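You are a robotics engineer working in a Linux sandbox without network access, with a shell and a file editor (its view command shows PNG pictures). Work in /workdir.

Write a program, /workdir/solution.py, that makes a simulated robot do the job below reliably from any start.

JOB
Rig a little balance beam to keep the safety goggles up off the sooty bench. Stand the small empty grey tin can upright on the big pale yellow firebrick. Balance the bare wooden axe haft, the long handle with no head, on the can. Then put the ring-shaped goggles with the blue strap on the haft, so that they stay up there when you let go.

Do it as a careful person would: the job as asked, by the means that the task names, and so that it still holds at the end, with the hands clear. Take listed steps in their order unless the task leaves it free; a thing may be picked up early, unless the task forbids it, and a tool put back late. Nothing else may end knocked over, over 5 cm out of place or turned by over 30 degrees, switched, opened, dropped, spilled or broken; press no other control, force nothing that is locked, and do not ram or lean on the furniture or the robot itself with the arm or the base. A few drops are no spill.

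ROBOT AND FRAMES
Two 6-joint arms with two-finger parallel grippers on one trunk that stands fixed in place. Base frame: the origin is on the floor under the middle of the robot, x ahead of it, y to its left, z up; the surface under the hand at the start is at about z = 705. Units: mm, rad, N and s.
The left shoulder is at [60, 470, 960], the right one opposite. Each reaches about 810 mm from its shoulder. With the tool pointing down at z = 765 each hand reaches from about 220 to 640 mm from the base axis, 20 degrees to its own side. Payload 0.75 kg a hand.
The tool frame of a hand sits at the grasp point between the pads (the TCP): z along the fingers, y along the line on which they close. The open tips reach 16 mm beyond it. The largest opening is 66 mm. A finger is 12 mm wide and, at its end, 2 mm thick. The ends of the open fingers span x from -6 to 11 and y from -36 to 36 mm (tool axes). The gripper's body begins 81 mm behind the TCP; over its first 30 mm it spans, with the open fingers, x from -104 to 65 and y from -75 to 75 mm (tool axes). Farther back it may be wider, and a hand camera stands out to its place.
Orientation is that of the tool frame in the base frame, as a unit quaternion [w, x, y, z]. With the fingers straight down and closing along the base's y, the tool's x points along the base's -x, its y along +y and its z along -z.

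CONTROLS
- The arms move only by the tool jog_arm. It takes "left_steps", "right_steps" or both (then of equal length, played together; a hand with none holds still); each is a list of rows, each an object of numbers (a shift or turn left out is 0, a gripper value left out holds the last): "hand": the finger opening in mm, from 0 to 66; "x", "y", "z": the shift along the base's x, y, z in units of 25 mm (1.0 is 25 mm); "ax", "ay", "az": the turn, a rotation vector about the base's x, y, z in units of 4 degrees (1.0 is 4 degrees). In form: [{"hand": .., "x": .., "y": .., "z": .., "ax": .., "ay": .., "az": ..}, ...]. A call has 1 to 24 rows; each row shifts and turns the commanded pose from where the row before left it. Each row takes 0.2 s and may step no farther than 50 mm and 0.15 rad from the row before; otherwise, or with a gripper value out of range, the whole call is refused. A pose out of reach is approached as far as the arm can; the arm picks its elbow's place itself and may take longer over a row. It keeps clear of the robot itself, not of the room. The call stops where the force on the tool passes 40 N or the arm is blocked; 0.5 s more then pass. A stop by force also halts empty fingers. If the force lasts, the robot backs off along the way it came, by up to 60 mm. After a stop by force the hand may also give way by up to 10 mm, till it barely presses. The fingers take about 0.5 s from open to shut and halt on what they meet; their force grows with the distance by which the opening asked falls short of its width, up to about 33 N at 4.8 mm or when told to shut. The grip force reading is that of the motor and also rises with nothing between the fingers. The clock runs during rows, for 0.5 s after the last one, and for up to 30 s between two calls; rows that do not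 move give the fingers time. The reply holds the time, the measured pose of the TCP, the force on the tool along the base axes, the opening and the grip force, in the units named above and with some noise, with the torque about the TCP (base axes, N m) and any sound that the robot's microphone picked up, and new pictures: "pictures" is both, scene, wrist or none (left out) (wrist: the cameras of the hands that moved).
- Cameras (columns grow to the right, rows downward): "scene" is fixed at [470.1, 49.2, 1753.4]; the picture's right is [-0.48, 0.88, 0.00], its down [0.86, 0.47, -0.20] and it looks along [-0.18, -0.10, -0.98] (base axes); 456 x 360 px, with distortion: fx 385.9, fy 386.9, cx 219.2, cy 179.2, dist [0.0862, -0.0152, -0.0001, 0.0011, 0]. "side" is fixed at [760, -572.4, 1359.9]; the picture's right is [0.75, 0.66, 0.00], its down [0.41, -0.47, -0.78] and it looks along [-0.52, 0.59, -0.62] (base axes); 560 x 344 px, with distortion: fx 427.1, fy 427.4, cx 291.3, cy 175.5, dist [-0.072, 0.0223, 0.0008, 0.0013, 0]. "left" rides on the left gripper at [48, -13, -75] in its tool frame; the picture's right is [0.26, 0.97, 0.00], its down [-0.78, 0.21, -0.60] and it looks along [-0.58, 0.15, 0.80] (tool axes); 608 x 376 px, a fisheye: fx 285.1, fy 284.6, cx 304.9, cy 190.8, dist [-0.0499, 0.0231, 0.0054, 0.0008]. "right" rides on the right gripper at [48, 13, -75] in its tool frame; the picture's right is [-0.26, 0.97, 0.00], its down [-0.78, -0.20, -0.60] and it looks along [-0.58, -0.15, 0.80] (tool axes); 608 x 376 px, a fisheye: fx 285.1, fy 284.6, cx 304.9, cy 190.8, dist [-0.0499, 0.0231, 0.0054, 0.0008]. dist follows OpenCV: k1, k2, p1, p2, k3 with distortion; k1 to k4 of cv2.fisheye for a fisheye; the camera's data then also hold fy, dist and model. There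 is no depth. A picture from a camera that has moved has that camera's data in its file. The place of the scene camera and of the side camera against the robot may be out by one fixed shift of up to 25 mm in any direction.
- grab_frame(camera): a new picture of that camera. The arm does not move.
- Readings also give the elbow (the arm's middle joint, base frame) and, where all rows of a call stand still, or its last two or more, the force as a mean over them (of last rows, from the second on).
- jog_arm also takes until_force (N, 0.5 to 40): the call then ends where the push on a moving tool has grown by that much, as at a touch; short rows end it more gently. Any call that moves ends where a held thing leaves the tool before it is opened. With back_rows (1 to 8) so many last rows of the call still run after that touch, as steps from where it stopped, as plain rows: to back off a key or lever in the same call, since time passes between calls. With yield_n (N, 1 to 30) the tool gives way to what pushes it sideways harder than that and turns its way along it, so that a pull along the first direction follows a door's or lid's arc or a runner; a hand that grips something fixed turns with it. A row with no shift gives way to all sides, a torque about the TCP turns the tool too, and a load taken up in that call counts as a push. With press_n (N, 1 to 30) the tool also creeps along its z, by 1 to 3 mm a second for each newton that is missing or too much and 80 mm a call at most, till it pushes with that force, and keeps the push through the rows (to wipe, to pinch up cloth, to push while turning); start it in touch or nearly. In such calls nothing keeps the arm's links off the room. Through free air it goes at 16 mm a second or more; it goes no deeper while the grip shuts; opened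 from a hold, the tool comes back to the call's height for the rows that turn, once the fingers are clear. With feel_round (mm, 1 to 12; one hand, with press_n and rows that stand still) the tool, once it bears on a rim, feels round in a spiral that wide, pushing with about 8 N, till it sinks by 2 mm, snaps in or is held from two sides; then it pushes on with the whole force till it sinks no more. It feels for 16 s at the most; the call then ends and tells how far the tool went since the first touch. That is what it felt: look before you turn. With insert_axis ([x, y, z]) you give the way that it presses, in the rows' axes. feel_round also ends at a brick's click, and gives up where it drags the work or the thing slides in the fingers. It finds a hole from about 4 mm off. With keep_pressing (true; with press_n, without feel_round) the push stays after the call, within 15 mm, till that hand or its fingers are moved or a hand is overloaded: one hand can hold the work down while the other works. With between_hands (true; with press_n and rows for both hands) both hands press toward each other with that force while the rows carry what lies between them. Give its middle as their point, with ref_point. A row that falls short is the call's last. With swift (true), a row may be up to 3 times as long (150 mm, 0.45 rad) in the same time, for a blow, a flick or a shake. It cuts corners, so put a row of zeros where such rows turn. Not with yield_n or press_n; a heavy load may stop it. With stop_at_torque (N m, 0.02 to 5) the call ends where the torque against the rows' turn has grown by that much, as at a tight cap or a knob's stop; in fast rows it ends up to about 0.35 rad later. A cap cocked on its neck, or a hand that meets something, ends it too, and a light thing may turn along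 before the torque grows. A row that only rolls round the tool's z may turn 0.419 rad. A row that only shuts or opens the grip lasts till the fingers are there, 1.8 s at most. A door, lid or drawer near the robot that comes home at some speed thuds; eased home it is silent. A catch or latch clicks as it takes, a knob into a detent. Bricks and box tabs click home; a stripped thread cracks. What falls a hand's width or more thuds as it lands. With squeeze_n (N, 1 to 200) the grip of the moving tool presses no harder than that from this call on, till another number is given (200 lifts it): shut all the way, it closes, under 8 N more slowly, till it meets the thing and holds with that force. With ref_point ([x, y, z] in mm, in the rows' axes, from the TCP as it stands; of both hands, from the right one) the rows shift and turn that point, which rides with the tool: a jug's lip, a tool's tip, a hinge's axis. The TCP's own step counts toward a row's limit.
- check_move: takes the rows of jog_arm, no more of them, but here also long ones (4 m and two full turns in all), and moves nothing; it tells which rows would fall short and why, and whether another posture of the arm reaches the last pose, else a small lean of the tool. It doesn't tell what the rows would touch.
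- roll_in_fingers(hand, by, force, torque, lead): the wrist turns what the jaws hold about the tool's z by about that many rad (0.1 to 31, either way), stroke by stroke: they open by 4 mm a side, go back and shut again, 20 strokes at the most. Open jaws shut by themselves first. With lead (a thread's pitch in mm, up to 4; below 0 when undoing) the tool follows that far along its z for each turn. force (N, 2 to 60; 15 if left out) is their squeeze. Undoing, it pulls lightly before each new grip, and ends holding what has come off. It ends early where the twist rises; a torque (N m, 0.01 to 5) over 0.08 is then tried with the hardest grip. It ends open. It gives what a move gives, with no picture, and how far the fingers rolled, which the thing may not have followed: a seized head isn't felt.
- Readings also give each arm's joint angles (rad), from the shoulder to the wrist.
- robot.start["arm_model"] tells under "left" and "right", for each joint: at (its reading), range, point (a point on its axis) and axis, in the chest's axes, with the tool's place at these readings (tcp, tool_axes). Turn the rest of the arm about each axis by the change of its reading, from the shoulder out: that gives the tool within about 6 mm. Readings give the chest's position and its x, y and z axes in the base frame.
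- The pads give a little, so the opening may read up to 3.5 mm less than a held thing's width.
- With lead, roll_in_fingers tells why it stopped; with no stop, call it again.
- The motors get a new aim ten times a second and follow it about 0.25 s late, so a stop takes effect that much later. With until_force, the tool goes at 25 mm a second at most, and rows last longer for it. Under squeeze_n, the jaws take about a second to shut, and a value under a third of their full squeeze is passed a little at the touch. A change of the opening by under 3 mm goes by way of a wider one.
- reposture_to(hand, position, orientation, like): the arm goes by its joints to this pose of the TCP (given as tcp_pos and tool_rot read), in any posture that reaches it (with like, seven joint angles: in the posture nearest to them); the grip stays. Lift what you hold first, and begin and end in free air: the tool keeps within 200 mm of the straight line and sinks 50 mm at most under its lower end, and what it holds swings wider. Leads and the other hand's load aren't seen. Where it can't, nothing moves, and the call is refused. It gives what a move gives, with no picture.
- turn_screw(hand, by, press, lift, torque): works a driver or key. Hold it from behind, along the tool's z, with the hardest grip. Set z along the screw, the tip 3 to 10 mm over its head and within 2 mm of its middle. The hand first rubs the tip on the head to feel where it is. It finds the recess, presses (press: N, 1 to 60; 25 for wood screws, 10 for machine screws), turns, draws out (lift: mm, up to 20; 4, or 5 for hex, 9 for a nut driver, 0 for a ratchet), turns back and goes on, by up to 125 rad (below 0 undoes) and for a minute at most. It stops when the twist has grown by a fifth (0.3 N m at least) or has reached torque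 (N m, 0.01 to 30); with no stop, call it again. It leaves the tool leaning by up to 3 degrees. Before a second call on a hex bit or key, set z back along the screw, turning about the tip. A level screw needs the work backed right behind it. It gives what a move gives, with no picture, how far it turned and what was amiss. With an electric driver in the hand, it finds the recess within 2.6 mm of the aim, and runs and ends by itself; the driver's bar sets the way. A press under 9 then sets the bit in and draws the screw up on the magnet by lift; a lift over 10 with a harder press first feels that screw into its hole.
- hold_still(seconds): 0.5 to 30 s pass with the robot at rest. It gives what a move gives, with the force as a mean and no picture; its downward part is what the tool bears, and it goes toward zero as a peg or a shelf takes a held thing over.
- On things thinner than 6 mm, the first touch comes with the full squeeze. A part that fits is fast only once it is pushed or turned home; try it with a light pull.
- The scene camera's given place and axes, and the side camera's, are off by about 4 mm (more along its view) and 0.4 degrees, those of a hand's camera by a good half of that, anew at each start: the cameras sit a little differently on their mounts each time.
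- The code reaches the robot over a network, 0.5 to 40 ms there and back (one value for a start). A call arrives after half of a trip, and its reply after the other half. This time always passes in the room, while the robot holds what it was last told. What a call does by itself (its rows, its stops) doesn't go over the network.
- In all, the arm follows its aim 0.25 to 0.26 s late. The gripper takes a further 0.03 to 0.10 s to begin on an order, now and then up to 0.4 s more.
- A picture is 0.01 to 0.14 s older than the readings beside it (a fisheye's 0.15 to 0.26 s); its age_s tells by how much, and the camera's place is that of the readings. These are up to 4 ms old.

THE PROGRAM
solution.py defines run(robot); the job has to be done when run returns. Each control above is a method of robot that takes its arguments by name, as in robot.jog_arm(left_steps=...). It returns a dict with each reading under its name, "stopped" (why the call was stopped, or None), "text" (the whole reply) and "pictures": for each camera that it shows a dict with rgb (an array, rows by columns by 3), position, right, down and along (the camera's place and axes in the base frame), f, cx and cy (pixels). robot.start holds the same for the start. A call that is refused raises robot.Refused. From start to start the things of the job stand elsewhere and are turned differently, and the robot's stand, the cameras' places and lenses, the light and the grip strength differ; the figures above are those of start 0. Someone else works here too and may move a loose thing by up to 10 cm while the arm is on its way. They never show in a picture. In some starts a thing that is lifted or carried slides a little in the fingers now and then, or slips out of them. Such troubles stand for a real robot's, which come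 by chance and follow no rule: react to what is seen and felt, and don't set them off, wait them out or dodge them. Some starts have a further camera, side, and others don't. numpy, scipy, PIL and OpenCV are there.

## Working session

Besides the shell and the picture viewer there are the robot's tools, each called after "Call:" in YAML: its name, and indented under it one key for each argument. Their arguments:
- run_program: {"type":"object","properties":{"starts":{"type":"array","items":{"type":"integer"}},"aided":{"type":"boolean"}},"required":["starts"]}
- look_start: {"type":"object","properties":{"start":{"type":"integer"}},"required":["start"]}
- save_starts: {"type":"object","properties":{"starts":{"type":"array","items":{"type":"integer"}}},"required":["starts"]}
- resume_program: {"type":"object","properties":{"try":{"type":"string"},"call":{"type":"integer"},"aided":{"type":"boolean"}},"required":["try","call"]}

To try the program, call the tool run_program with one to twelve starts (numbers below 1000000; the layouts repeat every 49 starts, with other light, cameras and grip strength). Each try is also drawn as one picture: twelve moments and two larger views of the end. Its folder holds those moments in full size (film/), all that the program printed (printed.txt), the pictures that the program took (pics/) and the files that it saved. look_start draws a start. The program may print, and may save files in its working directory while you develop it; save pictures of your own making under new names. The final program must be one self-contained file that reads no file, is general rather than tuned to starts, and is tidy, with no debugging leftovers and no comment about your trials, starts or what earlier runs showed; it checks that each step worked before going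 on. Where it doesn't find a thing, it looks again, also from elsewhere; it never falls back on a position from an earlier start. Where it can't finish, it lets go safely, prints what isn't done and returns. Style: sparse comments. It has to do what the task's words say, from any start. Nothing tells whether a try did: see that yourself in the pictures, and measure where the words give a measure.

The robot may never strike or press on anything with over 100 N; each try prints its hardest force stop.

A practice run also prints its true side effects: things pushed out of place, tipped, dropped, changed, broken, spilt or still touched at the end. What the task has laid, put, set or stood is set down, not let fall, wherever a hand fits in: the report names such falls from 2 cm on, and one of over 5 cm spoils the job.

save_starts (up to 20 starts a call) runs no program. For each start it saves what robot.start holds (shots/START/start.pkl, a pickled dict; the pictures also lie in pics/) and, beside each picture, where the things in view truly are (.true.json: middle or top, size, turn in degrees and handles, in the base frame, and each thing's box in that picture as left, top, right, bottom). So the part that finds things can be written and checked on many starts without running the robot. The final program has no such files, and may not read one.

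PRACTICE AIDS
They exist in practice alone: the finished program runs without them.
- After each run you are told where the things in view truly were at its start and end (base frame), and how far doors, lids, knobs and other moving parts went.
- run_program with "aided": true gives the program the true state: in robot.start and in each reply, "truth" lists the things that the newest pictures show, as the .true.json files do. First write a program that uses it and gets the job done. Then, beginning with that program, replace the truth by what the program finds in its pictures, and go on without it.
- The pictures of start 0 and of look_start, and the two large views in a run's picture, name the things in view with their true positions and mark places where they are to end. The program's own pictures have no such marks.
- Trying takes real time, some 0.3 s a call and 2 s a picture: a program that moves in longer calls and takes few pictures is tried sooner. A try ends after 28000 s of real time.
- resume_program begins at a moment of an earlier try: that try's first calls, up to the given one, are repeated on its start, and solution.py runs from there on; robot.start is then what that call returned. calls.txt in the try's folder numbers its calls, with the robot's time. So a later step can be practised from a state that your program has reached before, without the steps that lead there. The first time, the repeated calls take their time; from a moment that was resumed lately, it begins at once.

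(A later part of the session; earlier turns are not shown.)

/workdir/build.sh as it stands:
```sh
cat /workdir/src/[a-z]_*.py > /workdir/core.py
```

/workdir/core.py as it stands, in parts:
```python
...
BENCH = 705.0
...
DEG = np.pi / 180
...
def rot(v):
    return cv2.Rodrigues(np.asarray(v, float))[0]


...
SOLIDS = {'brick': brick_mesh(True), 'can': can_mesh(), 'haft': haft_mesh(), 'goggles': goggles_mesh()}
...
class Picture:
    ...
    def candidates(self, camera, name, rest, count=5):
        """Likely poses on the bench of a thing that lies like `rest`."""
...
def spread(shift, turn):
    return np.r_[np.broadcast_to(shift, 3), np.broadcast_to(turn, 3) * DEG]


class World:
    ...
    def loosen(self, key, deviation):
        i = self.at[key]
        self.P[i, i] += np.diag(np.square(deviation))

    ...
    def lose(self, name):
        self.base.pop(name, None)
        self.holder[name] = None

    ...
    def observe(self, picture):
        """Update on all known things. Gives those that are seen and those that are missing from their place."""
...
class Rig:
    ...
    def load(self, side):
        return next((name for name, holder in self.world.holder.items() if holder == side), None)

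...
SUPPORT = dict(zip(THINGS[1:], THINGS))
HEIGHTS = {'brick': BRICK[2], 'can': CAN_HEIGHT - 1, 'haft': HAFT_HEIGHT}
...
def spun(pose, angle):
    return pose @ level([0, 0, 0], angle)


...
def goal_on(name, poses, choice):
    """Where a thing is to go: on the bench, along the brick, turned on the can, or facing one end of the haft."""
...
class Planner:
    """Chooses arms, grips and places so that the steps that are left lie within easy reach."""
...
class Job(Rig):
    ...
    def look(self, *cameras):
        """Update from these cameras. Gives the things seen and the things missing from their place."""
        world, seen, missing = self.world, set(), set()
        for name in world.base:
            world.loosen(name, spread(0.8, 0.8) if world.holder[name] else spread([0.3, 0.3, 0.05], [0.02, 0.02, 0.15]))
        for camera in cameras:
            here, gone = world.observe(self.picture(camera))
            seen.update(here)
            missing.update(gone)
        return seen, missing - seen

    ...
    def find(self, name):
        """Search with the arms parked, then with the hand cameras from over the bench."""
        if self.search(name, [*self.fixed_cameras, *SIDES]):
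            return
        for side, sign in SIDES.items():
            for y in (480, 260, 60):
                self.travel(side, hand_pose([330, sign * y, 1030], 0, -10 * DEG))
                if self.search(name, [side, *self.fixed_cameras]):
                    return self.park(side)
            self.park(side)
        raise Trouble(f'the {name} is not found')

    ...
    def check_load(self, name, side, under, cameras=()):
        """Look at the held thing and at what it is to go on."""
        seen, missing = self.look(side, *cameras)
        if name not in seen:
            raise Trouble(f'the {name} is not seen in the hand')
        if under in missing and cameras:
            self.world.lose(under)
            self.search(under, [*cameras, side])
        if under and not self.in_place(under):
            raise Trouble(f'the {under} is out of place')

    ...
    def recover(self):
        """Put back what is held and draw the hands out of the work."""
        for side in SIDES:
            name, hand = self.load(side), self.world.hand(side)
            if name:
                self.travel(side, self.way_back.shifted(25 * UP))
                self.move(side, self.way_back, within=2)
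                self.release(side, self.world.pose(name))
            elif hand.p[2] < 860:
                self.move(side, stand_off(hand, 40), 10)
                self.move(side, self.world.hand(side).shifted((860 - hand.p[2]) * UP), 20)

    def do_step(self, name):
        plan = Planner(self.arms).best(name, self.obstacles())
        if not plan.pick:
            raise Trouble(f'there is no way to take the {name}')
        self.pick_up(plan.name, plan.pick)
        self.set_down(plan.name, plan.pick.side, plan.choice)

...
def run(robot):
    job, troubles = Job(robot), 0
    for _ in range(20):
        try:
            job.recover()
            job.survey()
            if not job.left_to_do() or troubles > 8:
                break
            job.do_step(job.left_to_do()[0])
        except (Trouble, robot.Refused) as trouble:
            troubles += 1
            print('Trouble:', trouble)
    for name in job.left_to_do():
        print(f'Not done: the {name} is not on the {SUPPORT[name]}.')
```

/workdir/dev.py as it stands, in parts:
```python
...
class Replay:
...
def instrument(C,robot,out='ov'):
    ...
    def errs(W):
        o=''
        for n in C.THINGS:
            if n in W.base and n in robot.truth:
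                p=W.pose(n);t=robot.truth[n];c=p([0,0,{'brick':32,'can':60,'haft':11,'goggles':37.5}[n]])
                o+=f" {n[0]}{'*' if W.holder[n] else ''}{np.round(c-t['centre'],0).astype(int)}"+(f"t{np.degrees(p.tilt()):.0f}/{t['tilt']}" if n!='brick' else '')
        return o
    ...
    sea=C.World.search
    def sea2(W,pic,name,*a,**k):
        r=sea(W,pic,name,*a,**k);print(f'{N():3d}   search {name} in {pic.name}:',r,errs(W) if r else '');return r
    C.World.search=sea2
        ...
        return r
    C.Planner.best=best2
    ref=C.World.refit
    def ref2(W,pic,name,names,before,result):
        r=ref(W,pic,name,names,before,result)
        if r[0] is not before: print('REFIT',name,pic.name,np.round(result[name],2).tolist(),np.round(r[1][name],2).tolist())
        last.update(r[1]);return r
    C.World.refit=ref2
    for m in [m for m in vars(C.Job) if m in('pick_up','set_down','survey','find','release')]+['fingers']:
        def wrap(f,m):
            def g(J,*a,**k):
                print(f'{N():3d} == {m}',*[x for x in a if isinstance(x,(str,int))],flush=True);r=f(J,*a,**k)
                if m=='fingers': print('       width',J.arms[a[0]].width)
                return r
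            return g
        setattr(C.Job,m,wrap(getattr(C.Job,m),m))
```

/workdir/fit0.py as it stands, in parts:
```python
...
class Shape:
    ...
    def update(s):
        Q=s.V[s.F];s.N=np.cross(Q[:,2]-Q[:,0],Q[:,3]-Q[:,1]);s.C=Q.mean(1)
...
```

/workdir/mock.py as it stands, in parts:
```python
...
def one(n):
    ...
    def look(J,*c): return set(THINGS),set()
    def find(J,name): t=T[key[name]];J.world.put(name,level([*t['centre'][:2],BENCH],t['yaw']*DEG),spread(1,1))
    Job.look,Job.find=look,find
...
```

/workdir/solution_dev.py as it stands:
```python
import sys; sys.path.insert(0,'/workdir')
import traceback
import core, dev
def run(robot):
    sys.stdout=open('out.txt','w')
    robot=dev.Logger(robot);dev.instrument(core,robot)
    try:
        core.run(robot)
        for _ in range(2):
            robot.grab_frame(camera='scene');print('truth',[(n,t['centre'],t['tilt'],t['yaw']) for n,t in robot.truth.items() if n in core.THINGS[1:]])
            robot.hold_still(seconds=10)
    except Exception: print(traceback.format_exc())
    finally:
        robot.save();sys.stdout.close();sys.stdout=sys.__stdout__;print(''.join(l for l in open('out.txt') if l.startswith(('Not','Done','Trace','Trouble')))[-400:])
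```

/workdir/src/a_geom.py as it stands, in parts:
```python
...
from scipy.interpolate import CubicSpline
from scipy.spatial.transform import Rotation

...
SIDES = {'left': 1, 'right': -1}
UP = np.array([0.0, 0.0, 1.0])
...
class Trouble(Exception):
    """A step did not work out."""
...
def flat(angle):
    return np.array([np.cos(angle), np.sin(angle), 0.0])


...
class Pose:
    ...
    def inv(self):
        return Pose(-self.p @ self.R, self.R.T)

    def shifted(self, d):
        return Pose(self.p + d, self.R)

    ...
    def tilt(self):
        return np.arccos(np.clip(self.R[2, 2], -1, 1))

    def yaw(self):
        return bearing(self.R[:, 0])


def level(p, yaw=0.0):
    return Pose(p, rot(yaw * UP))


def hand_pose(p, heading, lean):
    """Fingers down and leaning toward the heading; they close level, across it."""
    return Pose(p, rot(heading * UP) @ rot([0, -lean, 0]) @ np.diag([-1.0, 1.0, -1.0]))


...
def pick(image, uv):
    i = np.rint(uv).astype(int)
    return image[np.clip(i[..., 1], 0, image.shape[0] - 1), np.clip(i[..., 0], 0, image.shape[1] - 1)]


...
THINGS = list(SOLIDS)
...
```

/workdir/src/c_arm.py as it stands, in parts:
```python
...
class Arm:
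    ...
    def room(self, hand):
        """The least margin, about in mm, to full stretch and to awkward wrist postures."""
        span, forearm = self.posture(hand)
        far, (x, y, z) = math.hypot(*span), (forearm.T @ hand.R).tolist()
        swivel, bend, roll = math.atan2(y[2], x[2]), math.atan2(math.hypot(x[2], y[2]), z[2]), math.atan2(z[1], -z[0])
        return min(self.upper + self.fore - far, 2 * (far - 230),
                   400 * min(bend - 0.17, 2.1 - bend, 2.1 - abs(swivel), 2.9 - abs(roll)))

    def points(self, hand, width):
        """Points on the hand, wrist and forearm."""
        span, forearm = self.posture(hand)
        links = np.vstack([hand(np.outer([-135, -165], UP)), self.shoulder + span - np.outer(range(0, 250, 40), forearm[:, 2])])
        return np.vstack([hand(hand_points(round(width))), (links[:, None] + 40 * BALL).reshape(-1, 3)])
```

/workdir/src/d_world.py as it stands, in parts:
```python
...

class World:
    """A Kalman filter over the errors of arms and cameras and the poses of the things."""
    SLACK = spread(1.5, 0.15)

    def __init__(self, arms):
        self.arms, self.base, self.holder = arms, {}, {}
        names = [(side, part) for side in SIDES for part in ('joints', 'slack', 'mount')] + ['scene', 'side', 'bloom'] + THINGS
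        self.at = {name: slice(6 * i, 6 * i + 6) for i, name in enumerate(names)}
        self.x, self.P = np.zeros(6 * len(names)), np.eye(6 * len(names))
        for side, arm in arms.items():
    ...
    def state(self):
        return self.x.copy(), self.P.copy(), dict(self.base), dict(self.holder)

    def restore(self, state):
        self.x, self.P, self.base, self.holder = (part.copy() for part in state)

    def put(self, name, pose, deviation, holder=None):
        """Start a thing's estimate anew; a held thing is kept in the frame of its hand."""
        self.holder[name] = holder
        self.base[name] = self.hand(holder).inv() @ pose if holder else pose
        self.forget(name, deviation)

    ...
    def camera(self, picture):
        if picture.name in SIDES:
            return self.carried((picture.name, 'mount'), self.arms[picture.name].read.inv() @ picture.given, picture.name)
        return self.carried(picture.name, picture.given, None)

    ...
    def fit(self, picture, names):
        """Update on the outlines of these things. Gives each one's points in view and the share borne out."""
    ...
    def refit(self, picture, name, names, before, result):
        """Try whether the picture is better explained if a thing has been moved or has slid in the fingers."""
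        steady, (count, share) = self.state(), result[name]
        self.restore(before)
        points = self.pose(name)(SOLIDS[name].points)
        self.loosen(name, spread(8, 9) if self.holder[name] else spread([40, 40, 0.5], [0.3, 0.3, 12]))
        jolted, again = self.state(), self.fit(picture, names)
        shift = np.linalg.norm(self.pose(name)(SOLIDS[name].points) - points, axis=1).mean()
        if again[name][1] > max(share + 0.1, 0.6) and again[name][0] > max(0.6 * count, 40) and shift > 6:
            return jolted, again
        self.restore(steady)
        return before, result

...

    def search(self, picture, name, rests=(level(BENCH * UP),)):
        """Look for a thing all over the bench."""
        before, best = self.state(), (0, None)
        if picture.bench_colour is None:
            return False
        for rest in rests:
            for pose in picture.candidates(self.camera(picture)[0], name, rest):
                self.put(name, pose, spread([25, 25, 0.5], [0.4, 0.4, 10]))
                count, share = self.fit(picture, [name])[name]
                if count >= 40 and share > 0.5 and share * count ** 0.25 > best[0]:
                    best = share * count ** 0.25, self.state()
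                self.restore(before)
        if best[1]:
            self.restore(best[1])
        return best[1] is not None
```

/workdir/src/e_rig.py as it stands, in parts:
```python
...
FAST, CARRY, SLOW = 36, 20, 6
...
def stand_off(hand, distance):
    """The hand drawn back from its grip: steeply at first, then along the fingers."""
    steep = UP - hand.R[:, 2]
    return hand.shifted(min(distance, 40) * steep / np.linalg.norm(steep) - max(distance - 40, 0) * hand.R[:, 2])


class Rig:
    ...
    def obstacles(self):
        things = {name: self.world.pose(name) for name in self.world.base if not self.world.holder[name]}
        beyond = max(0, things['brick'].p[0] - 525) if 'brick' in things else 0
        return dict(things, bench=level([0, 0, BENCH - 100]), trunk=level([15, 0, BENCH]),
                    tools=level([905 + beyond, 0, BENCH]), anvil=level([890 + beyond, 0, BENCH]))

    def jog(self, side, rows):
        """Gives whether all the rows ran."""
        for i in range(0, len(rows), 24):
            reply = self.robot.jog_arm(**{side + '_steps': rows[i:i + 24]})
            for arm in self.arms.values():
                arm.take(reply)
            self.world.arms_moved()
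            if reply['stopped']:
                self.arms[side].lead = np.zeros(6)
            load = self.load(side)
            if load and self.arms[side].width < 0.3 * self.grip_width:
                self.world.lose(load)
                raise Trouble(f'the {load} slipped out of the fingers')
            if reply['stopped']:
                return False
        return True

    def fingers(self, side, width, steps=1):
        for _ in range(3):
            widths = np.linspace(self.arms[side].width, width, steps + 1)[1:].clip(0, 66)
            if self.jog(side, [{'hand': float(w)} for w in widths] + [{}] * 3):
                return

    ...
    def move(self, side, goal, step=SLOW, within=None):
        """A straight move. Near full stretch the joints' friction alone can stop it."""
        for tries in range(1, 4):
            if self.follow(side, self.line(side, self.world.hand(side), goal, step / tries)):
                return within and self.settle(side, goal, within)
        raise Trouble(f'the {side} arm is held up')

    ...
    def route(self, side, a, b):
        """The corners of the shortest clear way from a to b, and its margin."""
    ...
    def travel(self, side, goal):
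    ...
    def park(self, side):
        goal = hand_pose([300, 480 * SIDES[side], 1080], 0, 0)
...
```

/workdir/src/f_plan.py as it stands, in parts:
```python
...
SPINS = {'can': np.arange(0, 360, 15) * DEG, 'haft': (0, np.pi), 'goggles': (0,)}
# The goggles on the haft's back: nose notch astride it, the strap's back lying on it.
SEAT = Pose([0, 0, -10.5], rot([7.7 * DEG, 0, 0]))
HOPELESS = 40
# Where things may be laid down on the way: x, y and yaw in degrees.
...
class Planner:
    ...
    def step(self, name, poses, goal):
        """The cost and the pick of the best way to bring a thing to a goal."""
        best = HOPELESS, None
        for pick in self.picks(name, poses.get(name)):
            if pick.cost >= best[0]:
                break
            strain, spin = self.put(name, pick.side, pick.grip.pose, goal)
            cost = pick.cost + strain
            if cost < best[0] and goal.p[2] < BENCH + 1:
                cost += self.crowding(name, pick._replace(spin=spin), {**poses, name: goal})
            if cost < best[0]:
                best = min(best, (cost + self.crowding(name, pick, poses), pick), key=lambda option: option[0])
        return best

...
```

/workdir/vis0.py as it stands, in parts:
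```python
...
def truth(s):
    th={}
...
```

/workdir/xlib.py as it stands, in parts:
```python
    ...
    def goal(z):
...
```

```bash
cd /workdir; python3 - <<'E'
import pickle
for r in ('012_start9','012_start0'):
  L=[e for e in pickle.load(open(f'runs/{r}/log.pkl','rb')) if e[0]!='note']
  for i,(n,k,o) in enumerate(L):
    if o.get('stopped'):
        print(r,i,n,len(list(k.values())[0]),o['stopped'],'|',o['text'][:600].replace('\n',' / '))
        print()
E
head -c 1500 runs/012_start9/calls.txt
```

```text
012_start9 99 jog_arm 24 stopped in row 9 (right hand): the held thing left the tool; the commanded pose is now the measured one | time: 149.8 / left_tcp_pos: [298.2, 479.1, 1094.4] / left_tool_rot: [0.014, 0.0, 1.0, -0.011] / left_contact_force: [0.4, 0.0, 0.5] / left_moment: [-0.02, 0.0, 0.05] / left_grip_width: 66.0 / left_grasp_force: 0.1 / left_joint angles: [-0.059, -0.41, 0.0, 1.862, 0.024, 1.662, -0.058] / left_elbow: [-4.9, 465.8, 1258.6] / right_tcp_pos: [474.0, -387.7, 916.4] / right_tool_rot: [0.323, -0.286, 0.893, 0.126] / right_contact_force: [8.0, 2.6, 1.4] / right_moment: [-0.22, -0.14, -0.15] / right_grip_width: 0.2 / right_grasp_force: 20.1 / right_joint angles: [0.002, 0.065, 0.0, 2.18, 0.974, 0.517, -1.396] / right_elbow: [139.4, -47

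012_start9 224 jog_arm 24 stopped in row 11 (left hand): the held thing left the tool; the commanded pose is now the measured one | time: 323.8 / left_tcp_pos: [378.8, 240.1, 893.0] / left_tool_rot: [-0.295, 0.666, -0.646, -0.229] / left_contact_force: [3.3, -3.9, 5.5] / left_moment: [0.35, 0.13, 0.15] / left_grip_width: 0.0 / left_grasp_force: 20.5 / left_joint angles: [0.88, 0.572, 0.0, 1.492, -0.522, 1.653, 2.595] / left_elbow: [195.8, 305.7, 1180.2] / right_tcp_pos: [298.6, -473.4, 1107.7] / right_tool_rot: [0.016, 0.007, 0.999, 0.031] / right_contact_force: [1.1, -0.5, 0.5] / right_moment: [0.0, 0.15, 0.02] / right_grip_width: 42.0 / right_grasp_force: 0.1 / right_joint angles: [-0.065, -0.405, 0.0, 1.817, 0.063, 1.702, -0.044] / right_elbow: [-4.0,

012_start9 258 jog_arm 24 stopped in row 9 (left hand): the held thing left the tool; the commanded pose is now the measured one | time: 371.1 / left_tcp_pos: [385.9, 238.2, 862.6] / left_tool_rot: [-0.28, 0.658, -0.653, -0.25] / left_contact_force: [2.6, -3.8, 5.3] / left_moment: [0.38, 0.13, 0.13] / left_grip_width: 0.0 / left_grasp_force: 19.3 / left_joint angles: [0.86, 0.661, 0.0, 1.449, -0.503, 1.632, 2.564] / left_elbow: [209.6, 295.0, 1160.0] / right_tcp_pos: [298.5, -473.4, 1107.6] / right_tool_rot: [0.017, 0.007, 0.999, 0.031] / right_contact_force: [0.2, 0.5, 0.8] / right_moment: [0.03, 0.01, -0.01] / right_grip_width: 42.0 / right_grasp_force: 0.1 / right_joint angles: [-0.065, -0.407, 0.0, 1.817, 0.063, 1.702, -0.045] / right_elbow: [-1.5, 

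012_start9 288 jog_arm 24 stopped in row 8 (left hand): the held thing left the tool; the commanded pose is now the measured one | time: 412.9 / left_tcp_pos: [392.7, 240.8, 839.0] / left_tool_rot: [0.282, -0.653, 0.658, 0.246] / left_contact_force: [0.3, -2.0, 4.1] / left_moment: [0.34, 0.18, 0.15] / left_grip_width: 0.2 / left_grasp_force: 20.5 / left_joint angles: [0.85, 0.705, 0.0, 1.456, -0.515, 1.574, 2.573] / left_elbow: [218.3, 288.0, 1151.2] / right_tcp_pos: [298.5, -473.4, 1107.7] / right_tool_rot: [0.017, 0.006, 0.999, 0.031] / right_contact_force: [-0.3, 0.0, -1.0] / right_moment: [-0.02, 0.03, 0.0] / right_grip_width: 42.0 / right_grasp_force: 0.0 / right_joint angles: [-0.065, -0.407, 0.0, 1.817, 0.063, 1.702, -0.045] / right_elbow: [-1.5,

012_start0 32 jog_arm 24 stopped in row 9 (right hand): the held thing left the tool; the commanded pose is now the measured one | time: 47.3 / left_tcp_pos: [298.5, 481.8, 1089.1] / left_tool_rot: [0.003, 0.0, 1.0, -0.014] / left_contact_force: [-0.5, -0.8, -1.4] / left_moment: [0.04, -0.21, 0.03] / left_grip_width: 66.0 / left_grasp_force: 0.1 / left_joint angles: [-0.072, -0.394, 0.0, 1.869, 0.028, 1.665, -0.07] / left_elbow: [-0.5, 465.4, 1263.6] / right_tcp_pos: [354.9, -288.8, 901.0] / right_tool_rot: [0.151, -0.637, 0.745, 0.129] / right_contact_force: [12.6, 5.9, -3.9] / right_moment: [-0.04, -0.4, -0.12] / right_grip_width: 0.3 / right_grasp_force: 24.9 / right_joint angles: [0.354, -0.005, 0.0, 2.199, 0.489, 0.806, -1.377] / right_elbow: [114.

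1 4.3 s jog_arm
2 7.6 s jog_arm
3 7.6 s grab_frame
4 9.5 s grab_frame
5 10.8 s grab_frame
6 13.2 s grab_frame
7 14.3 s grab_frame
8 14.8 s grab_frame
9 15.8 s grab_frame
10 16.5 s grab_frame
11 22.8 s jog_arm
12 25.8 s jog_arm
13 25.8 s grab_frame
14 27.1 s grab_frame
15 28.2 s grab_frame
16 31.0 s jog_arm
17 31.1 s grab_frame
18 34.5 s jog_arm
19 35.5 s jog_arm
20 38.4 s jog_arm
21 38.4 s grab_frame
22 39.7 s grab_frame
23 40.3 s grab_frame
24 40.8 s grab_frame
25 47.3 s jog_arm
26 50.4 s jog_arm
27 50.4 s grab_frame
28 51.7 s grab_frame
29 52.2 s grab_frame
30 55.0 s jog_arm
31 55.9 s jog_arm
32 56.9 s jog_arm
33 58.1 s jog_arm
34 59.0 s jog_arm
35 60.0 s jog_arm
36 60.1 s grab_frame
37 63.6 s jog_arm
38 64.5 s jog_arm
39 67.3 s jog_arm
40 67.4 s grab_frame
41 68.5 s grab_frame
42 69.1 s grab_frame
43 69.6 s grab_frame
44 74.3 s jog_arm
45 77.5 s jog_arm
46 77.5 s grab_frame
47 78.9 s grab_frame
48 79.4 s grab_frame
49 82.2 s jog_arm
50 83.2 s jog_arm
51 83.2 s grab_frame
52 86.5 s jog_arm
53 87.5 s jog_arm
54 90.4 s jog_arm
55 90.5 s grab_frame
56 91.5 s grab_frame
57 92.1 s grab_frame
58 92.5 s grab_frame
59 97.0 s jog_arm
60 99.9 s jog_arm
61 99.9 s grab_frame
62 100.7 s grab_frame
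63 101.2 s grab_frame
64 104.0 s jog_arm
65 105.2 s jog_arm
66 106.3 s jog_arm
67 106.4 s grab_frame
68 109.8 s jog_arm
69 110.8 s jog_arm
70 113.6 s jog_arm
71 113.7 s grab_frame
72 114.8 s grab_frame
73 115.4 s grab_frame
74 115.7 s grab_frame
75 120.6 s jog_arm
76 123.5 s jog_arm
77 123.6 s
```

```bash
cd /workdir; cp -r src src_012; python3 - <<'E'
import re
def sub(f,a,b):
    s=open(f).read();assert s.count(a)==1,(f,a,s.count(a));open(f,'w').write(s.replace(a,b))
d='src/d_world.py'
sub(d,"if again[name][1] > max(share + 0.1, 0.6) and again[name][0] > max(0.6 * count, 40) and shift > 6:",
"if again[name][1] > max(share, 0.6) and np.prod(again[name]) > count * share + max(12, 0.1 * count) and shift > 6:")
s=open(d).read();i=s.index("    def search(self, picture, name")
open(d,'w').write(s[:i]+'''    def search(self, pictures, name, rests, doubt):
        """Look for a thing all over the bench; what one picture suggests, the others must bear out."""
        pictures = [picture for picture in pictures if picture.bench_colour is not None]
        before, best, tried = self.state(), (0, None), []
        for picture, rest in itertools.product(pictures, rests):
            for pose in picture.candidates(self.camera(picture)[0], name, rest):
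                if all(apart(name, pose, other) > 20 for other in tried):
                    self.put(name, pose, doubt)
                    count, share = self.fit(picture, [name])[name]
                    if count >= 40 and share > 0.5:
                        views = [self.fit(other, [name])[name] for other in pictures if other is not picture]
                        score = sum(np.sqrt(count) * (share - 0.55) for count, share in [(count, share), *views])
                        best = max(best, (score, self.state()), key=lambda option: option[0])
                        tried += [self.pose(name)] * (score > 4)
                    self.restore(before)
        if best[1]:
            self.restore(best[1])
        return best[1] is not None


''')
sub(d,"""        points = self.pose(name)(SOLIDS[name].points)
""","""        pose = self.pose(name)
""")
sub(d,"""        shift = np.linalg.norm(self.pose(name)(SOLIDS[name].points) - points, axis=1).mean()
""","""        shift = apart(name, pose, self.pose(name))
""")
sub(d,'''class World:
''','''def apart(name, a, b):
    """How far a thing's points lie apart in two poses, on average."""
    return np.linalg.norm(a(SOLIDS[name].points) - b(SOLIDS[name].points), axis=1).mean()


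class World:
''')
f='src/f_plan.py'
sub(f,"""# The goggles on the haft's back: nose notch astride it, the strap's back lying on it.
SEAT = Pose([0, 0, -10.5], rot([7.7 * DEG, 0, 0]))
""","""# The goggles sit with the nose notch astride the haft, over the can's rim, which catches them should they roll.
# They are lowered strap up, so that the strap does not push the haft aside.
NOTCH = np.array([0, -59, 22])
SEAT = Pose([0, -37, 3], rot([10 * DEG, 0, 0])) @ Pose(-NOTCH)
""")
sub(f,"""            strain, spin = self.put(name, pick.side, pick.grip.pose, goal)
            cost = pick.cost + strain
""","""            if name == 'goggles' and goal.p[2] > BENCH + 1 and pick.grip.width < 10:
                continue
            strain, spin = self.put(name, pick.side, pick.grip.pose, goal)
            cost = pick.cost + strain
""")
E
sh build.sh; time python3 t10.py 0 49 2>&1 | cut -c1-230
```

```text
 0|c r -56 l25 o42 c5 rm 173  69|g l ASIDE[500 350]60 l 0 o66 c6 rm 152  93|h l  98 l40 o56 c4 rm 104  66|g l  90 l30 o66 c1 rm  61  63 6s
 1|c r  28 l30 o42 c4 rm 121  77|h r  60 l30 o56 c3 rm 114  64|g l  90 l40 o66 c2 rm 104  66 3s
 2|c r -28 l40 o42 c4 rm 218  72|g l ASIDE[400 350]-150 l25 o66 c5 rm 128  65|h r  60 l40 o56 c2 rm  93  68|g l  90 l 0 o66 c0 rm 153  82 5s
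 3|c r  28 l45 o42 c4 rm 114  60|h l 135 l20 o56 c2 rm  76  57|g l  90 l 0 o66 c1 rm 100  52 2s
 4|c r  28 l20 o42 c4 rm 204  76|h r  60 l25 o56 c3 rm 126  73|g l  90 l50 o66 c2 rm 146  69 2s
 5|c r  56 l35 o42 c7 rm 104  72|h l ASIDE[330   0]90 l 5 o56 c5 rm 198  78|h r  53 l35 o56 c3 rm  88  64|g l  90 l40 o66 c1 rm 124  74 6s
 6|c r  28 l40 o42 c7 rm  89  69|h r  60 l40 o56 c5 rm 200  57|g l  90 l50 o66 c3 rm 138  59 2s
 7|c r   0 l20 o42 c3 rm 140  75|g l ASIDE[400 250]30 l 0 o66 c5 rm 146 148|h r  60 l25 o56 c3 rm  77  73|g l  90 l45 o66 c2 rm  72  61 3s
 8|c r  56 l55 o42 c5 rm  78  54|g l ASIDE[500 450]0 l 0 o40 c5 rm 157 161|h l 135 l20 o56 c1 rm 125  72|g l  90 l 0 o66 c0 rm 159  67 6s
 9|c r -28 l40 o42 c7 rm 104  65|g l ASIDE[500 350]90 l 0 o66 c7 rm  86  93|h l 105 l45 o56 c5 rm  84  66|g l  90 l40 o66 c2 rm 105  57 6s
10|c r  28 l25 o42 c3 rm 102  71|g l ASIDE[400 250]150 l 5 o66 c4 rm 120 175|h r  60 l25 o56 c2 rm  68  59|g l  90 l15 o66 c1 rm  71  65 4s
11|c r  56 l35 o42 c6 rm 102  71|h r  53 l35 o56 c3 rm  82  64|g l  90 l40 o66 c1 rm 145  74 2s
12|c r   0 l40 o42 c7 rm 145  73|h r  60 l40 o56 c5 rm 193  60|g l  90 l55 o66 c3 rm 120  63 2s
13|c r   0 l30 o42 c3 rm 165  76|h l 135 l30 o56 c3 rm  73  78|g l  90 l15 o66 c2 rm 180  42 4s
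14|c r   0 l20 o42 c3 rm 167  68|h r  60 l25 o56 c3 rm 107  67|g l  90 l40 o66 c2 rm  58  60 3s
15|c r -28 l40 o42 c7 rm  88  64|g l ASIDE[400 250]60 l 0 o66 c7 rm 156 142|h r  60 l45 o56 c5 rm 108  65|g l  90 l55 o66 c3 rm 114  62 3s
16|c r   0 l35 o42 c4 rm  97  75|h r  53 l35 o56 c3 rm  76  67|g l  90 l45 o66 c2 rm 185  73 2s
17|c r   0 l45 o42 c3 rm 153  67|h l 135 l25 o56 c3 rm 109  72|g l  90 l20 o66 c2 rm 175  46 5s
18|c r  28 l30 o42 c5 rm  93  64|h r  60 l35 o56 c4 rm 103  66|g l  90 l45 o66 c2 rm 128  68 3s
19|c r -28 l35 o42 c8 rm  99  63|h r  60 l40 o56 c6 rm  94  63|g l  90 l55 o66 c4 rm  91  47 3s
20|c r  56 l45 o42 c8 rm 143  68|h r  53 l45 o56 c4 rm 123  65|g l  90 l45 o66 c2 rm 178  71 3s
21|c r   0 l15 o42 c4 rm 155  70|h r  60 l25 o56 c3 rm 118  80|g l  90 l55 o66 c3 rm 110  69 3s
22|c r -28 l35 o42 c4 rm 100  68|h l 112 l30 o56 c2 rm 103  70|g l  90 l20 o66 c1 rm 222  57 3s
23|c r -28 l20 o42 c11 rm 160  69|h l ASIDE[330   0]90 l 5 o56 c6 rm 205  77|h r  60 l25 o56 c4 rm 123  67|g l  90 l50 o66 c3 rm  79  59 4s
24|c r -28 l40 o42 c4 rm 198  65|g l ASIDE[500 350]60 l 0 o66 c5 rm  98  93|h l 105 l35 o56 c3 rm 141  67|g l  90 l25 o66 c1 rm  67  61 6s
25|c r   0 l55 o42 c5 rm 122  59|h l 120 l30 o56 c2 rm  59  94|g l  90 l15 o66 c0 rm  80  73 2s
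26|c r  28 l55 o42 c7 rm 194  58|g l ASIDE[400 350]-150 l 0 o66 c6 rm 196 153|h l  98 l40 o56 c4 rm  52  88|g l  90 l20 o66 c1 rm  67  72 4s
27|c r  56 l15 o42 c3 rm 170  77|h l 105 l25 o56 c2 rm  76  68|g l  90 l20 o66 c0 rm 155  71 2s
28|c r  28 l35 o42 c5 rm 103  68|h r  68 l40 o56 c3 rm 182  67|g l  90 l35 o66 c1 rm  79  72 2s
29|c r   0 l25 o42 c4 rm 116  78|h r  68 l30 o56 c3 rm 115  73|g l  90 l45 o66 c2 rm  61  65 2s
30|c r  28 l 5 o42 c4 rm 191  75|h r  60 l15 o56 c3 rm 103  72|g l  90 l55 o66 c3 rm 106  64 2s
31|c r  56 l25 o42 c4 rm 121  73|h l 112 l25 o56 c2 rm  72  69|g l  90 l15 o66 c1 rm 149  62 3s
32|c r  28 l10 o42 c4 rm  90  77|h r  60 l20 o56 c4 rm 172  82|g l  90 l55 o66 c3 rm  96  53 2s
33|c r  56 l45 o42 c8 rm  98  67|h r  60 l45 o56 c6 rm  90  57|g l  90 l40 o66 c3 rm 102  45 2s
34|c r   0 l20 o42 c4 rm  87  76|g l ASIDE[400 250]60 l 5 o66 c5 rm  75 141|h r  60 l25 o56 c3 rm 141  74|g l  90 l50 o66 c3 rm 119  60 3s
35|c r   0 l25 o42 c3 rm  82  77|h r  45 l25 o56 c3 rm 122  65|g l -90 l45 o66 c2 rm 167  62 2s
36|c r  28 l50 o42 c8 rm 138  60|h r  53 l45 o56 c5 rm 108  59|g l  90 l45 o66 c2 rm  87  70 2s
37|c r   0 l15 o42 c2 rm  97  69|h r  53 l20 o56 c2 rm 106  67|g l  90 l40 o66 c1 rm 170  73 2s
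38|c r -28 l35 o42 c5 rm  88  70|h r  60 l35 o56 c3 rm 184  60|g l  90 l40 o66 c2 rm 135  66 2s
39|c r   0 l45 o42 c2 rm 118  63|h l 135 l15 o42 c2 rm 102  70|g l  90 l 0 o66 c0 rm 131  81 4s
40|c r  28 l40 o42 c7 rm  81  69|g l ASIDE[400 250]60 l 0 o66 c7 rm 183 142|h r  60 l40 o56 c5 rm 160  57|g l  90 l50 o66 c3 rm 119  59 3s
41|c r   0 l35 o42 c8 rm 187  60|g l ASIDE[400 250]60 l 0 o66 c9 rm 132 142|h r  60 l40 o56 c7 rm  81  59|g l  90 l55 o66 c4 rm 114  43 3s
42|c r -56 l25 o42 c3 rm  84  69|h l 135 l15 o56 c2 rm 107  50|g l  90 l10 o66 c0 rm 165  64 4s
43|c r   0 l45 o42 c4 rm 113  65|h l 105 l35 o56 c2 rm  66  71|g l  90 l25 o66 c1 rm  84  67 2s
44|c r   0 l30 o42 c3 rm 197  73|h r  60 l30 o56 c2 rm  91  62|g l  90 l30 o66 c1 rm 164  72 2s
45|c r  28 l30 o42 c4 rm  79  77|g l ASIDE[400 250]60 l 0 o66 c5 rm 167 142|h r  60 l30 o56 c3 rm 104  64|g l  90 l40 o66 c2 rm 128  66 3s
46|c r  28 l40 o42 c5 rm 130  69|h r  53 l40 o56 c3 rm 101  64|g l  90 l35 o66 c1 rm 106  76 2s
47|c r   0 l45 o42 c8 rm 109  60|h l ASIDE[330   0]90 l15 o56 c11 rm 169 106|h r  53 l45 o56 c7 rm 121  56|g l -90 l50 o66 c4 rm 137  72 7s
48|c r -28 l45 o42 c4 rm  95  67|h l 135 l25 o56 c4 rm  77  64|g l  90 l25 o66 c3 rm 184  37 3s
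real	2m38.455s
user	2m36.428s
sys	0m0.699s
```

```bash
cd /workdir; cat > src/g_job.py <<'E'
# ---------------------------------------------------------------- the job

def resting(name, tilt):
    R = rot([tilt * DEG, 0, 0])
    return Pose((BENCH - np.min(SOLIDS[name].points @ R[2])) * UP, R)


TILTS = {'brick': (0,), 'can': (0, 90), 'haft': (0,), 'goggles': (0, 206, 90)}


class Job(Rig):

    def __init__(self, robot):
        super().__init__(robot)
        self.handled, self.placed = set(), {'brick'}
        self.way_back = self.opening = None

    def look(self, *cameras):
        """Update from these cameras. Gives the things seen and the things missing from their place."""
        world, seen, missing = self.world, set(), set()
        for name in world.base:
            world.loosen(name, spread(0.8, 0.8) if world.holder[name] else spread([0.3, 0.3, 0.05], [0.02, 0.02, 0.15]))
        for camera in cameras:
            here, gone = world.observe(self.picture(camera))
            seen.update(here)
            missing.update(gone)
        return seen, missing - seen

    def search(self, name):
        """A thing that has been handled may have fallen: it may lie on its side or on something else."""
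        pictures = [self.picture(camera) for camera in (*self.fixed_cameras, *SIDES)]
        if name not in self.handled:
            return self.world.search(pictures, name, [level(BENCH * UP)], spread([25, 25, 0.5], [0.4, 0.4, 10]))
        rests = [resting(name, tilt).shifted(lift * UP) for tilt in TILTS[name] for lift in (0, 55)]
        return self.world.search(pictures, name, rests, spread(22, 10))

    def find(self, name):
        """Search with the arms parked, then with the hand cameras from over the bench."""
        if self.search(name):
            return
        for side, sign in SIDES.items():
            for y in (480, 260, 60):
                self.travel(side, hand_pose([330, sign * y, 1030], 0, -10 * DEG))
                if self.search(name):
                    return self.park(side)
            self.park(side)
        raise Trouble(f'{name} not found')

    def survey(self):
        for side in SIDES:
            self.park(side)
        cameras = [*self.fixed_cameras, *SIDES]
        for name in self.look(*cameras)[1] if self.world.base else ():
            self.world.lose(name)
        unknown = [name for name in THINGS if name not in self.world.base]
        for name in unknown:
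            self.find(name)
        if unknown:
            self.look(*cameras)

    def in_place(self, name):
        """Whether a thing, and all under it, has been set down where it belongs and still rests there."""
        if name not in self.world.base or name not in self.placed:
            return False
        if name == 'brick' or not self.in_place(SUPPORT[name]):
            return name == 'brick'
        pose = self.world.pose(name)
        x, y, z = np.abs(self.world.pose(SUPPORT[name]).inv()(pose.p) - HEIGHTS[SUPPORT[name]] * UP)
        if name == 'can':
            return x < 80 and y < 22 and z < 10 and pose.tilt() < 10 * DEG
        if name == 'haft':
            return np.hypot(x, y) < 22 and z < 10
        return x < 70 and y < 25 and z < 30 and pose.tilt() < 30 * DEG

    def pick_up(self, name, pick):
        world, side, grip = self.world, pick.side, pick.grip
        planned = self.obstacles()

        def aim(back):
            return spun(world.pose(name), pick.spin) @ stand_off(grip.pose, back)

        self.fingers(side, grip.opening)
        self.travel(side, aim(100))
        for back, cameras in (45, self.fixed_cameras), (0, ()), (0, ()):
            if name not in self.look(side, *cameras)[0]:
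                world.lose(name)
                raise Trouble(f'{name} not at the expected place')
            for other in world.base:
                if np.linalg.norm(world.pose(other).p - planned[other].p) > 25:
                    raise Trouble(f'{other} moved')
            self.move(side, aim(back), 10, within=1.5)
        self.way_back, self.opening = world.hand(side), grip.opening
        self.grasp(name, side, grip.width, 25)
        if name not in self.look(side, *self.fixed_cameras)[0]:
            raise Trouble(f'{name} not seen in the hand')

    def grasp(self, name, side, width, lift):
        world = self.world
        self.handled.add(name)
        self.placed.discard(name)
        self.fingers(side, 0)
        self.grip_width = self.arms[side].width
        if not 0.4 * width < self.grip_width < width + 10:
            self.fingers(side, self.opening)
            world.lose(name)
            raise Trouble(f'{name} missed by the fingers')
        world.put(name, world.pose(name), spread(2, 3), side)
        self.look(side)
        self.move(side, world.hand(side).shifted(lift * UP), 8)
        world.loosen(name, spread(2, 3))

    def check_load(self, name, under, *cameras):
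        """Look at the held thing and at what it is to go on."""
        seen, missing = self.look(*cameras)
        if name not in seen:
            raise Trouble(f'{name} not seen in the hand')
        if under in missing and len(cameras) > 1:
            self.world.lose(under)
            self.search(under)
        if under and not self.in_place(under):
            raise Trouble(f'{under} out of place')

    def watch(self, busy):
        """Bring the idle hand's camera to look along the haft. Gives the hands that then look on."""
        side, = set(SIDES) - {busy}
        arm, haft, hand = self.arms[side], self.world.pose('haft'), self.world.hand(busy)
        inward = haft.yaw() + np.pi * (arm.sign * haft.R[1, 0] > 0)
        taken = cKDTree(np.vstack([self.arms[busy].points(stand_off(hand.shifted(-35 * UP), back), 66) for back in (0, 50, 100)]))
        for back, turn, lean in itertools.product((180, 215, 250), (0, 0.3, -0.3), (45 * DEG, 55 * DEG, 35 * DEG)):
            pose = hand_pose(haft.p - back * flat(inward + turn) + 88 * UP, inward + turn, lean)
            if arm.room(pose) > 30 and taken.query(arm.points(pose, 66))[0].min() > 30:
                if self.route(side, self.world.hand(side), pose)[0] > -8:
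                    self.fingers(side, 66)
                    self.travel(side, pose)
                    return [side, busy]
        return [busy, *self.fixed_cameras]

    def set_down(self, name, side, choice):
        world = self.world
        under = None if isinstance(choice, Pose) else SUPPORT[name]

        def goal():
            return goal_on(name, self.obstacles(), choice)

        def held():
            return world.pose(name).inv() @ world.hand(side)

        def aim(height):
            return spun(goal(), spin).shifted(height * UP) @ held()

        for _ in range(3):
            spin = Planner(self.arms).put(name, side, held(), goal())[1]
            above = aim(35)
            if self.arms[side].room(above) < 10:
                raise Trouble(f'place for the {name} out of reach')
            self.travel(side, above)
            world.loosen(name, spread(2, 2))
            self.check_load(name, under, side, *self.fixed_cameras)
            if np.linalg.norm(aim(35).p - above.p) < 25:
                break
        cameras = [side]
        if under == 'haft':
            cameras = self.watch(side)
            self.check_load(name, under, *cameras, *self.fixed_cameras)
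        for tries_left in range(4, -1, -1):
            for height in 13, 7:
                self.move(side, aim(height), SLOW, within=1.5)
                self.check_load(name, under, *cameras)
            self.move(side, aim(0), 3)
            if under == 'haft':
                world.loosen(under, spread([1, 1, 0.3], [0.3, 0.3, 1]))
            self.check_load(name, under, *cameras)
            miss = (spun(goal(), spin).inv() @ world.pose(name))(NOTCH if name == 'goggles' else np.zeros(3))
            if tries_left and (abs(miss[0]) > 2.2 or miss[2] > 3 if under == 'haft' else np.linalg.norm(miss) > 8):
                continue
            if under != 'haft':
                world.put(name, spun(goal(), spin), spread([4, 4, 0.7], 3 if name == 'goggles' else [0.5, 0.5, 3]))
                break
            if self.sit_level(side, cameras) or not tries_left or self.arms[side].room(aim(13)) < 20:
                break
            self.grasp(name, side, self.grip_width, 14)
            self.check_load(name, under, *cameras)
        self.placed.update([name] if under else [])
        self.let_go(side)
        self.look(*cameras)

    def sit_level(self, side, cameras):
        """Loosen the fingers round the goggles and see whether they stay level on the haft."""
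        world = self.world
        world.put('goggles', world.pose('goggles'), spread(2, 5))
        self.fingers(side, 56, 2)
        for _ in range(2):
            world.loosen('goggles', spread(1, 3))
            seen = self.look(*cameras)[0]
        if 'goggles' not in seen or world.pose('goggles').tilt() > 30 * DEG:
            world.lose('goggles')
            raise Trouble('goggles off the haft')
        return abs(world.pose('goggles').R[2, 0]) < 7 * DEG

    def let_go(self, side):
        self.fingers(side, self.opening, 5)
        self.move(side, stand_off(self.world.hand(side), 40), 8)
        self.move(side, self.world.hand(side).shifted(40 * UP), 15)

    def recover(self):
        """Put back what is held and draw the hands out of the work."""
        for side in SIDES:
            name, hand = self.load(side), self.world.hand(side)
            if name:
                self.travel(side, self.way_back.shifted(25 * UP))
                self.move(side, self.way_back, within=2)
                self.world.put(name, self.world.pose(name), spread(3, 3))
                self.let_go(side)
            elif hand.p[2] < 860:
                self.move(side, stand_off(hand, 40), 10)
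                self.move(side, self.world.hand(side).shifted((860 - hand.p[2]) * UP), 20)

    def do_step(self, name):
        plan = Planner(self.arms).best(name, self.obstacles())
        if not plan.pick:
            raise Trouble(f'no way to take the {name}')
        self.pick_up(plan.name, plan.pick)
        self.set_down(plan.name, plan.pick.side, plan.choice)

    def left_to_do(self):
        return [name for name in SUPPORT if not self.in_place(name)]


def run(robot):
    job, troubles = Job(robot), 0
    for _ in range(24):
        try:
            job.recover()
            job.survey()
            if not job.left_to_do() or troubles > 10:
                break
            job.do_step(job.left_to_do()[0])
        except (Trouble, robot.Refused) as trouble:
            troubles += 1
            print('Trouble:', trouble)
    for name in job.left_to_do():
        print(f'Not done: {name} on the {SUPPORT[name]}.')
E
python3 - <<'E'
def sub(f,a,b):
    s=open(f).read();assert s.count(a)==1,(f,a,s.count(a));open(f,'w').write(s.replace(a,b))
sub('src/a_geom.py',"from scipy.spatial.transform","from scipy.spatial import cKDTree\nfrom scipy.spatial.transform")
sub('src/e_rig.py',"f'the {load} slipped out of the fingers'","f'{load} slipped out of the fingers'")
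sub('dev.py',"""    def sea2(W,pic,name,*a,**k):
        r=sea(W,pic,name,*a,**k);print(f'{N():3d}   search {name} in {pic.name}:',r,errs(W) if r else '');return r""","""    def sea2(W,pics,name,*a,**k):
        t=time.time();r=sea(W,pics,name,*a,**k);T=robot.truth.get(name)
        print(f'SEARCH {N():3d} {name}:',r,errs(W) if r else '',T and (T['centre'],T['tilt']),f'{time.time()-t:.0f}s');return r""")
sub('dev.py',"'find','release')]","'find','let_go','watch','sit_level','grasp')]")
sub('dev.py',"""                if m=='fingers':""","""                if m=='watch': print('WATCH',r)
                if m=='sit_level':
                    g=J.world.pose('goggles');h=J.world.pose('haft');n=h.inv()(g(C.NOTCH))
                    print('SIT',r,f'roll {np.degrees(g.R[2,0]):.1f} notch {n} true tilt',robot.truth.get('goggles',{}).get('tilt'))
                if m=='fingers':""")
E
sh build.sh; python3 mock.py 0 49 2>&1 | cut -c1-200 > v/mock.txt & 
cat > rep.sh <<'E'
for d in runs/$1*; do echo "# $d"; grep -E '^(Trouble|STOP|REFIT|Not|Trace|SIT|WATCH|SEARCH)' $d/out.txt | awk '/^SEARCH/{n++; if(n<=4 && $4=="True") next} {print}' | cut -c1-${2:-170}; tail -1 $d/out.txt | cut -c1-220; done
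E
cp solution_dev.py solution.py; sleep 100; cat v/mock.txt
```

```text
(no output)
```

```bash
cd /workdir; pkill -f mock.py; sed -i "s/def find(J,name): t=T/def find(J,name): J.world.lose(name);t=T/" mock.py; timeout 200 python3 mock.py 0 4 2>&1 | cut -c1-220
```

```text
0 2 2 |c r l25 o42 2 3 2 |g l l0 o66 2 4 2 |h l l40 o56 3 3 2 |g l l30 o66 2 5 2 2 2 2 rows 813 16s
1 2 2 |c r l30 o42 2 3 2 |h r l30 o56 2 4 2 |g l l40 o66 2 4 2 2 2 2 rows 598 9s
2 2 2 |c r l40 o42 2 3 2 |g l l25 o66 2 4 2 |h r l40 o56 2 4 2 |g l l0 o66 2 4 2 2 2 2 rows 799 12s
3 2 2 |c r l45 o42 2 3 2 |h l l20 o56 3 4 2 |g l l0 o66 2 4 2 rows 590 8s
```

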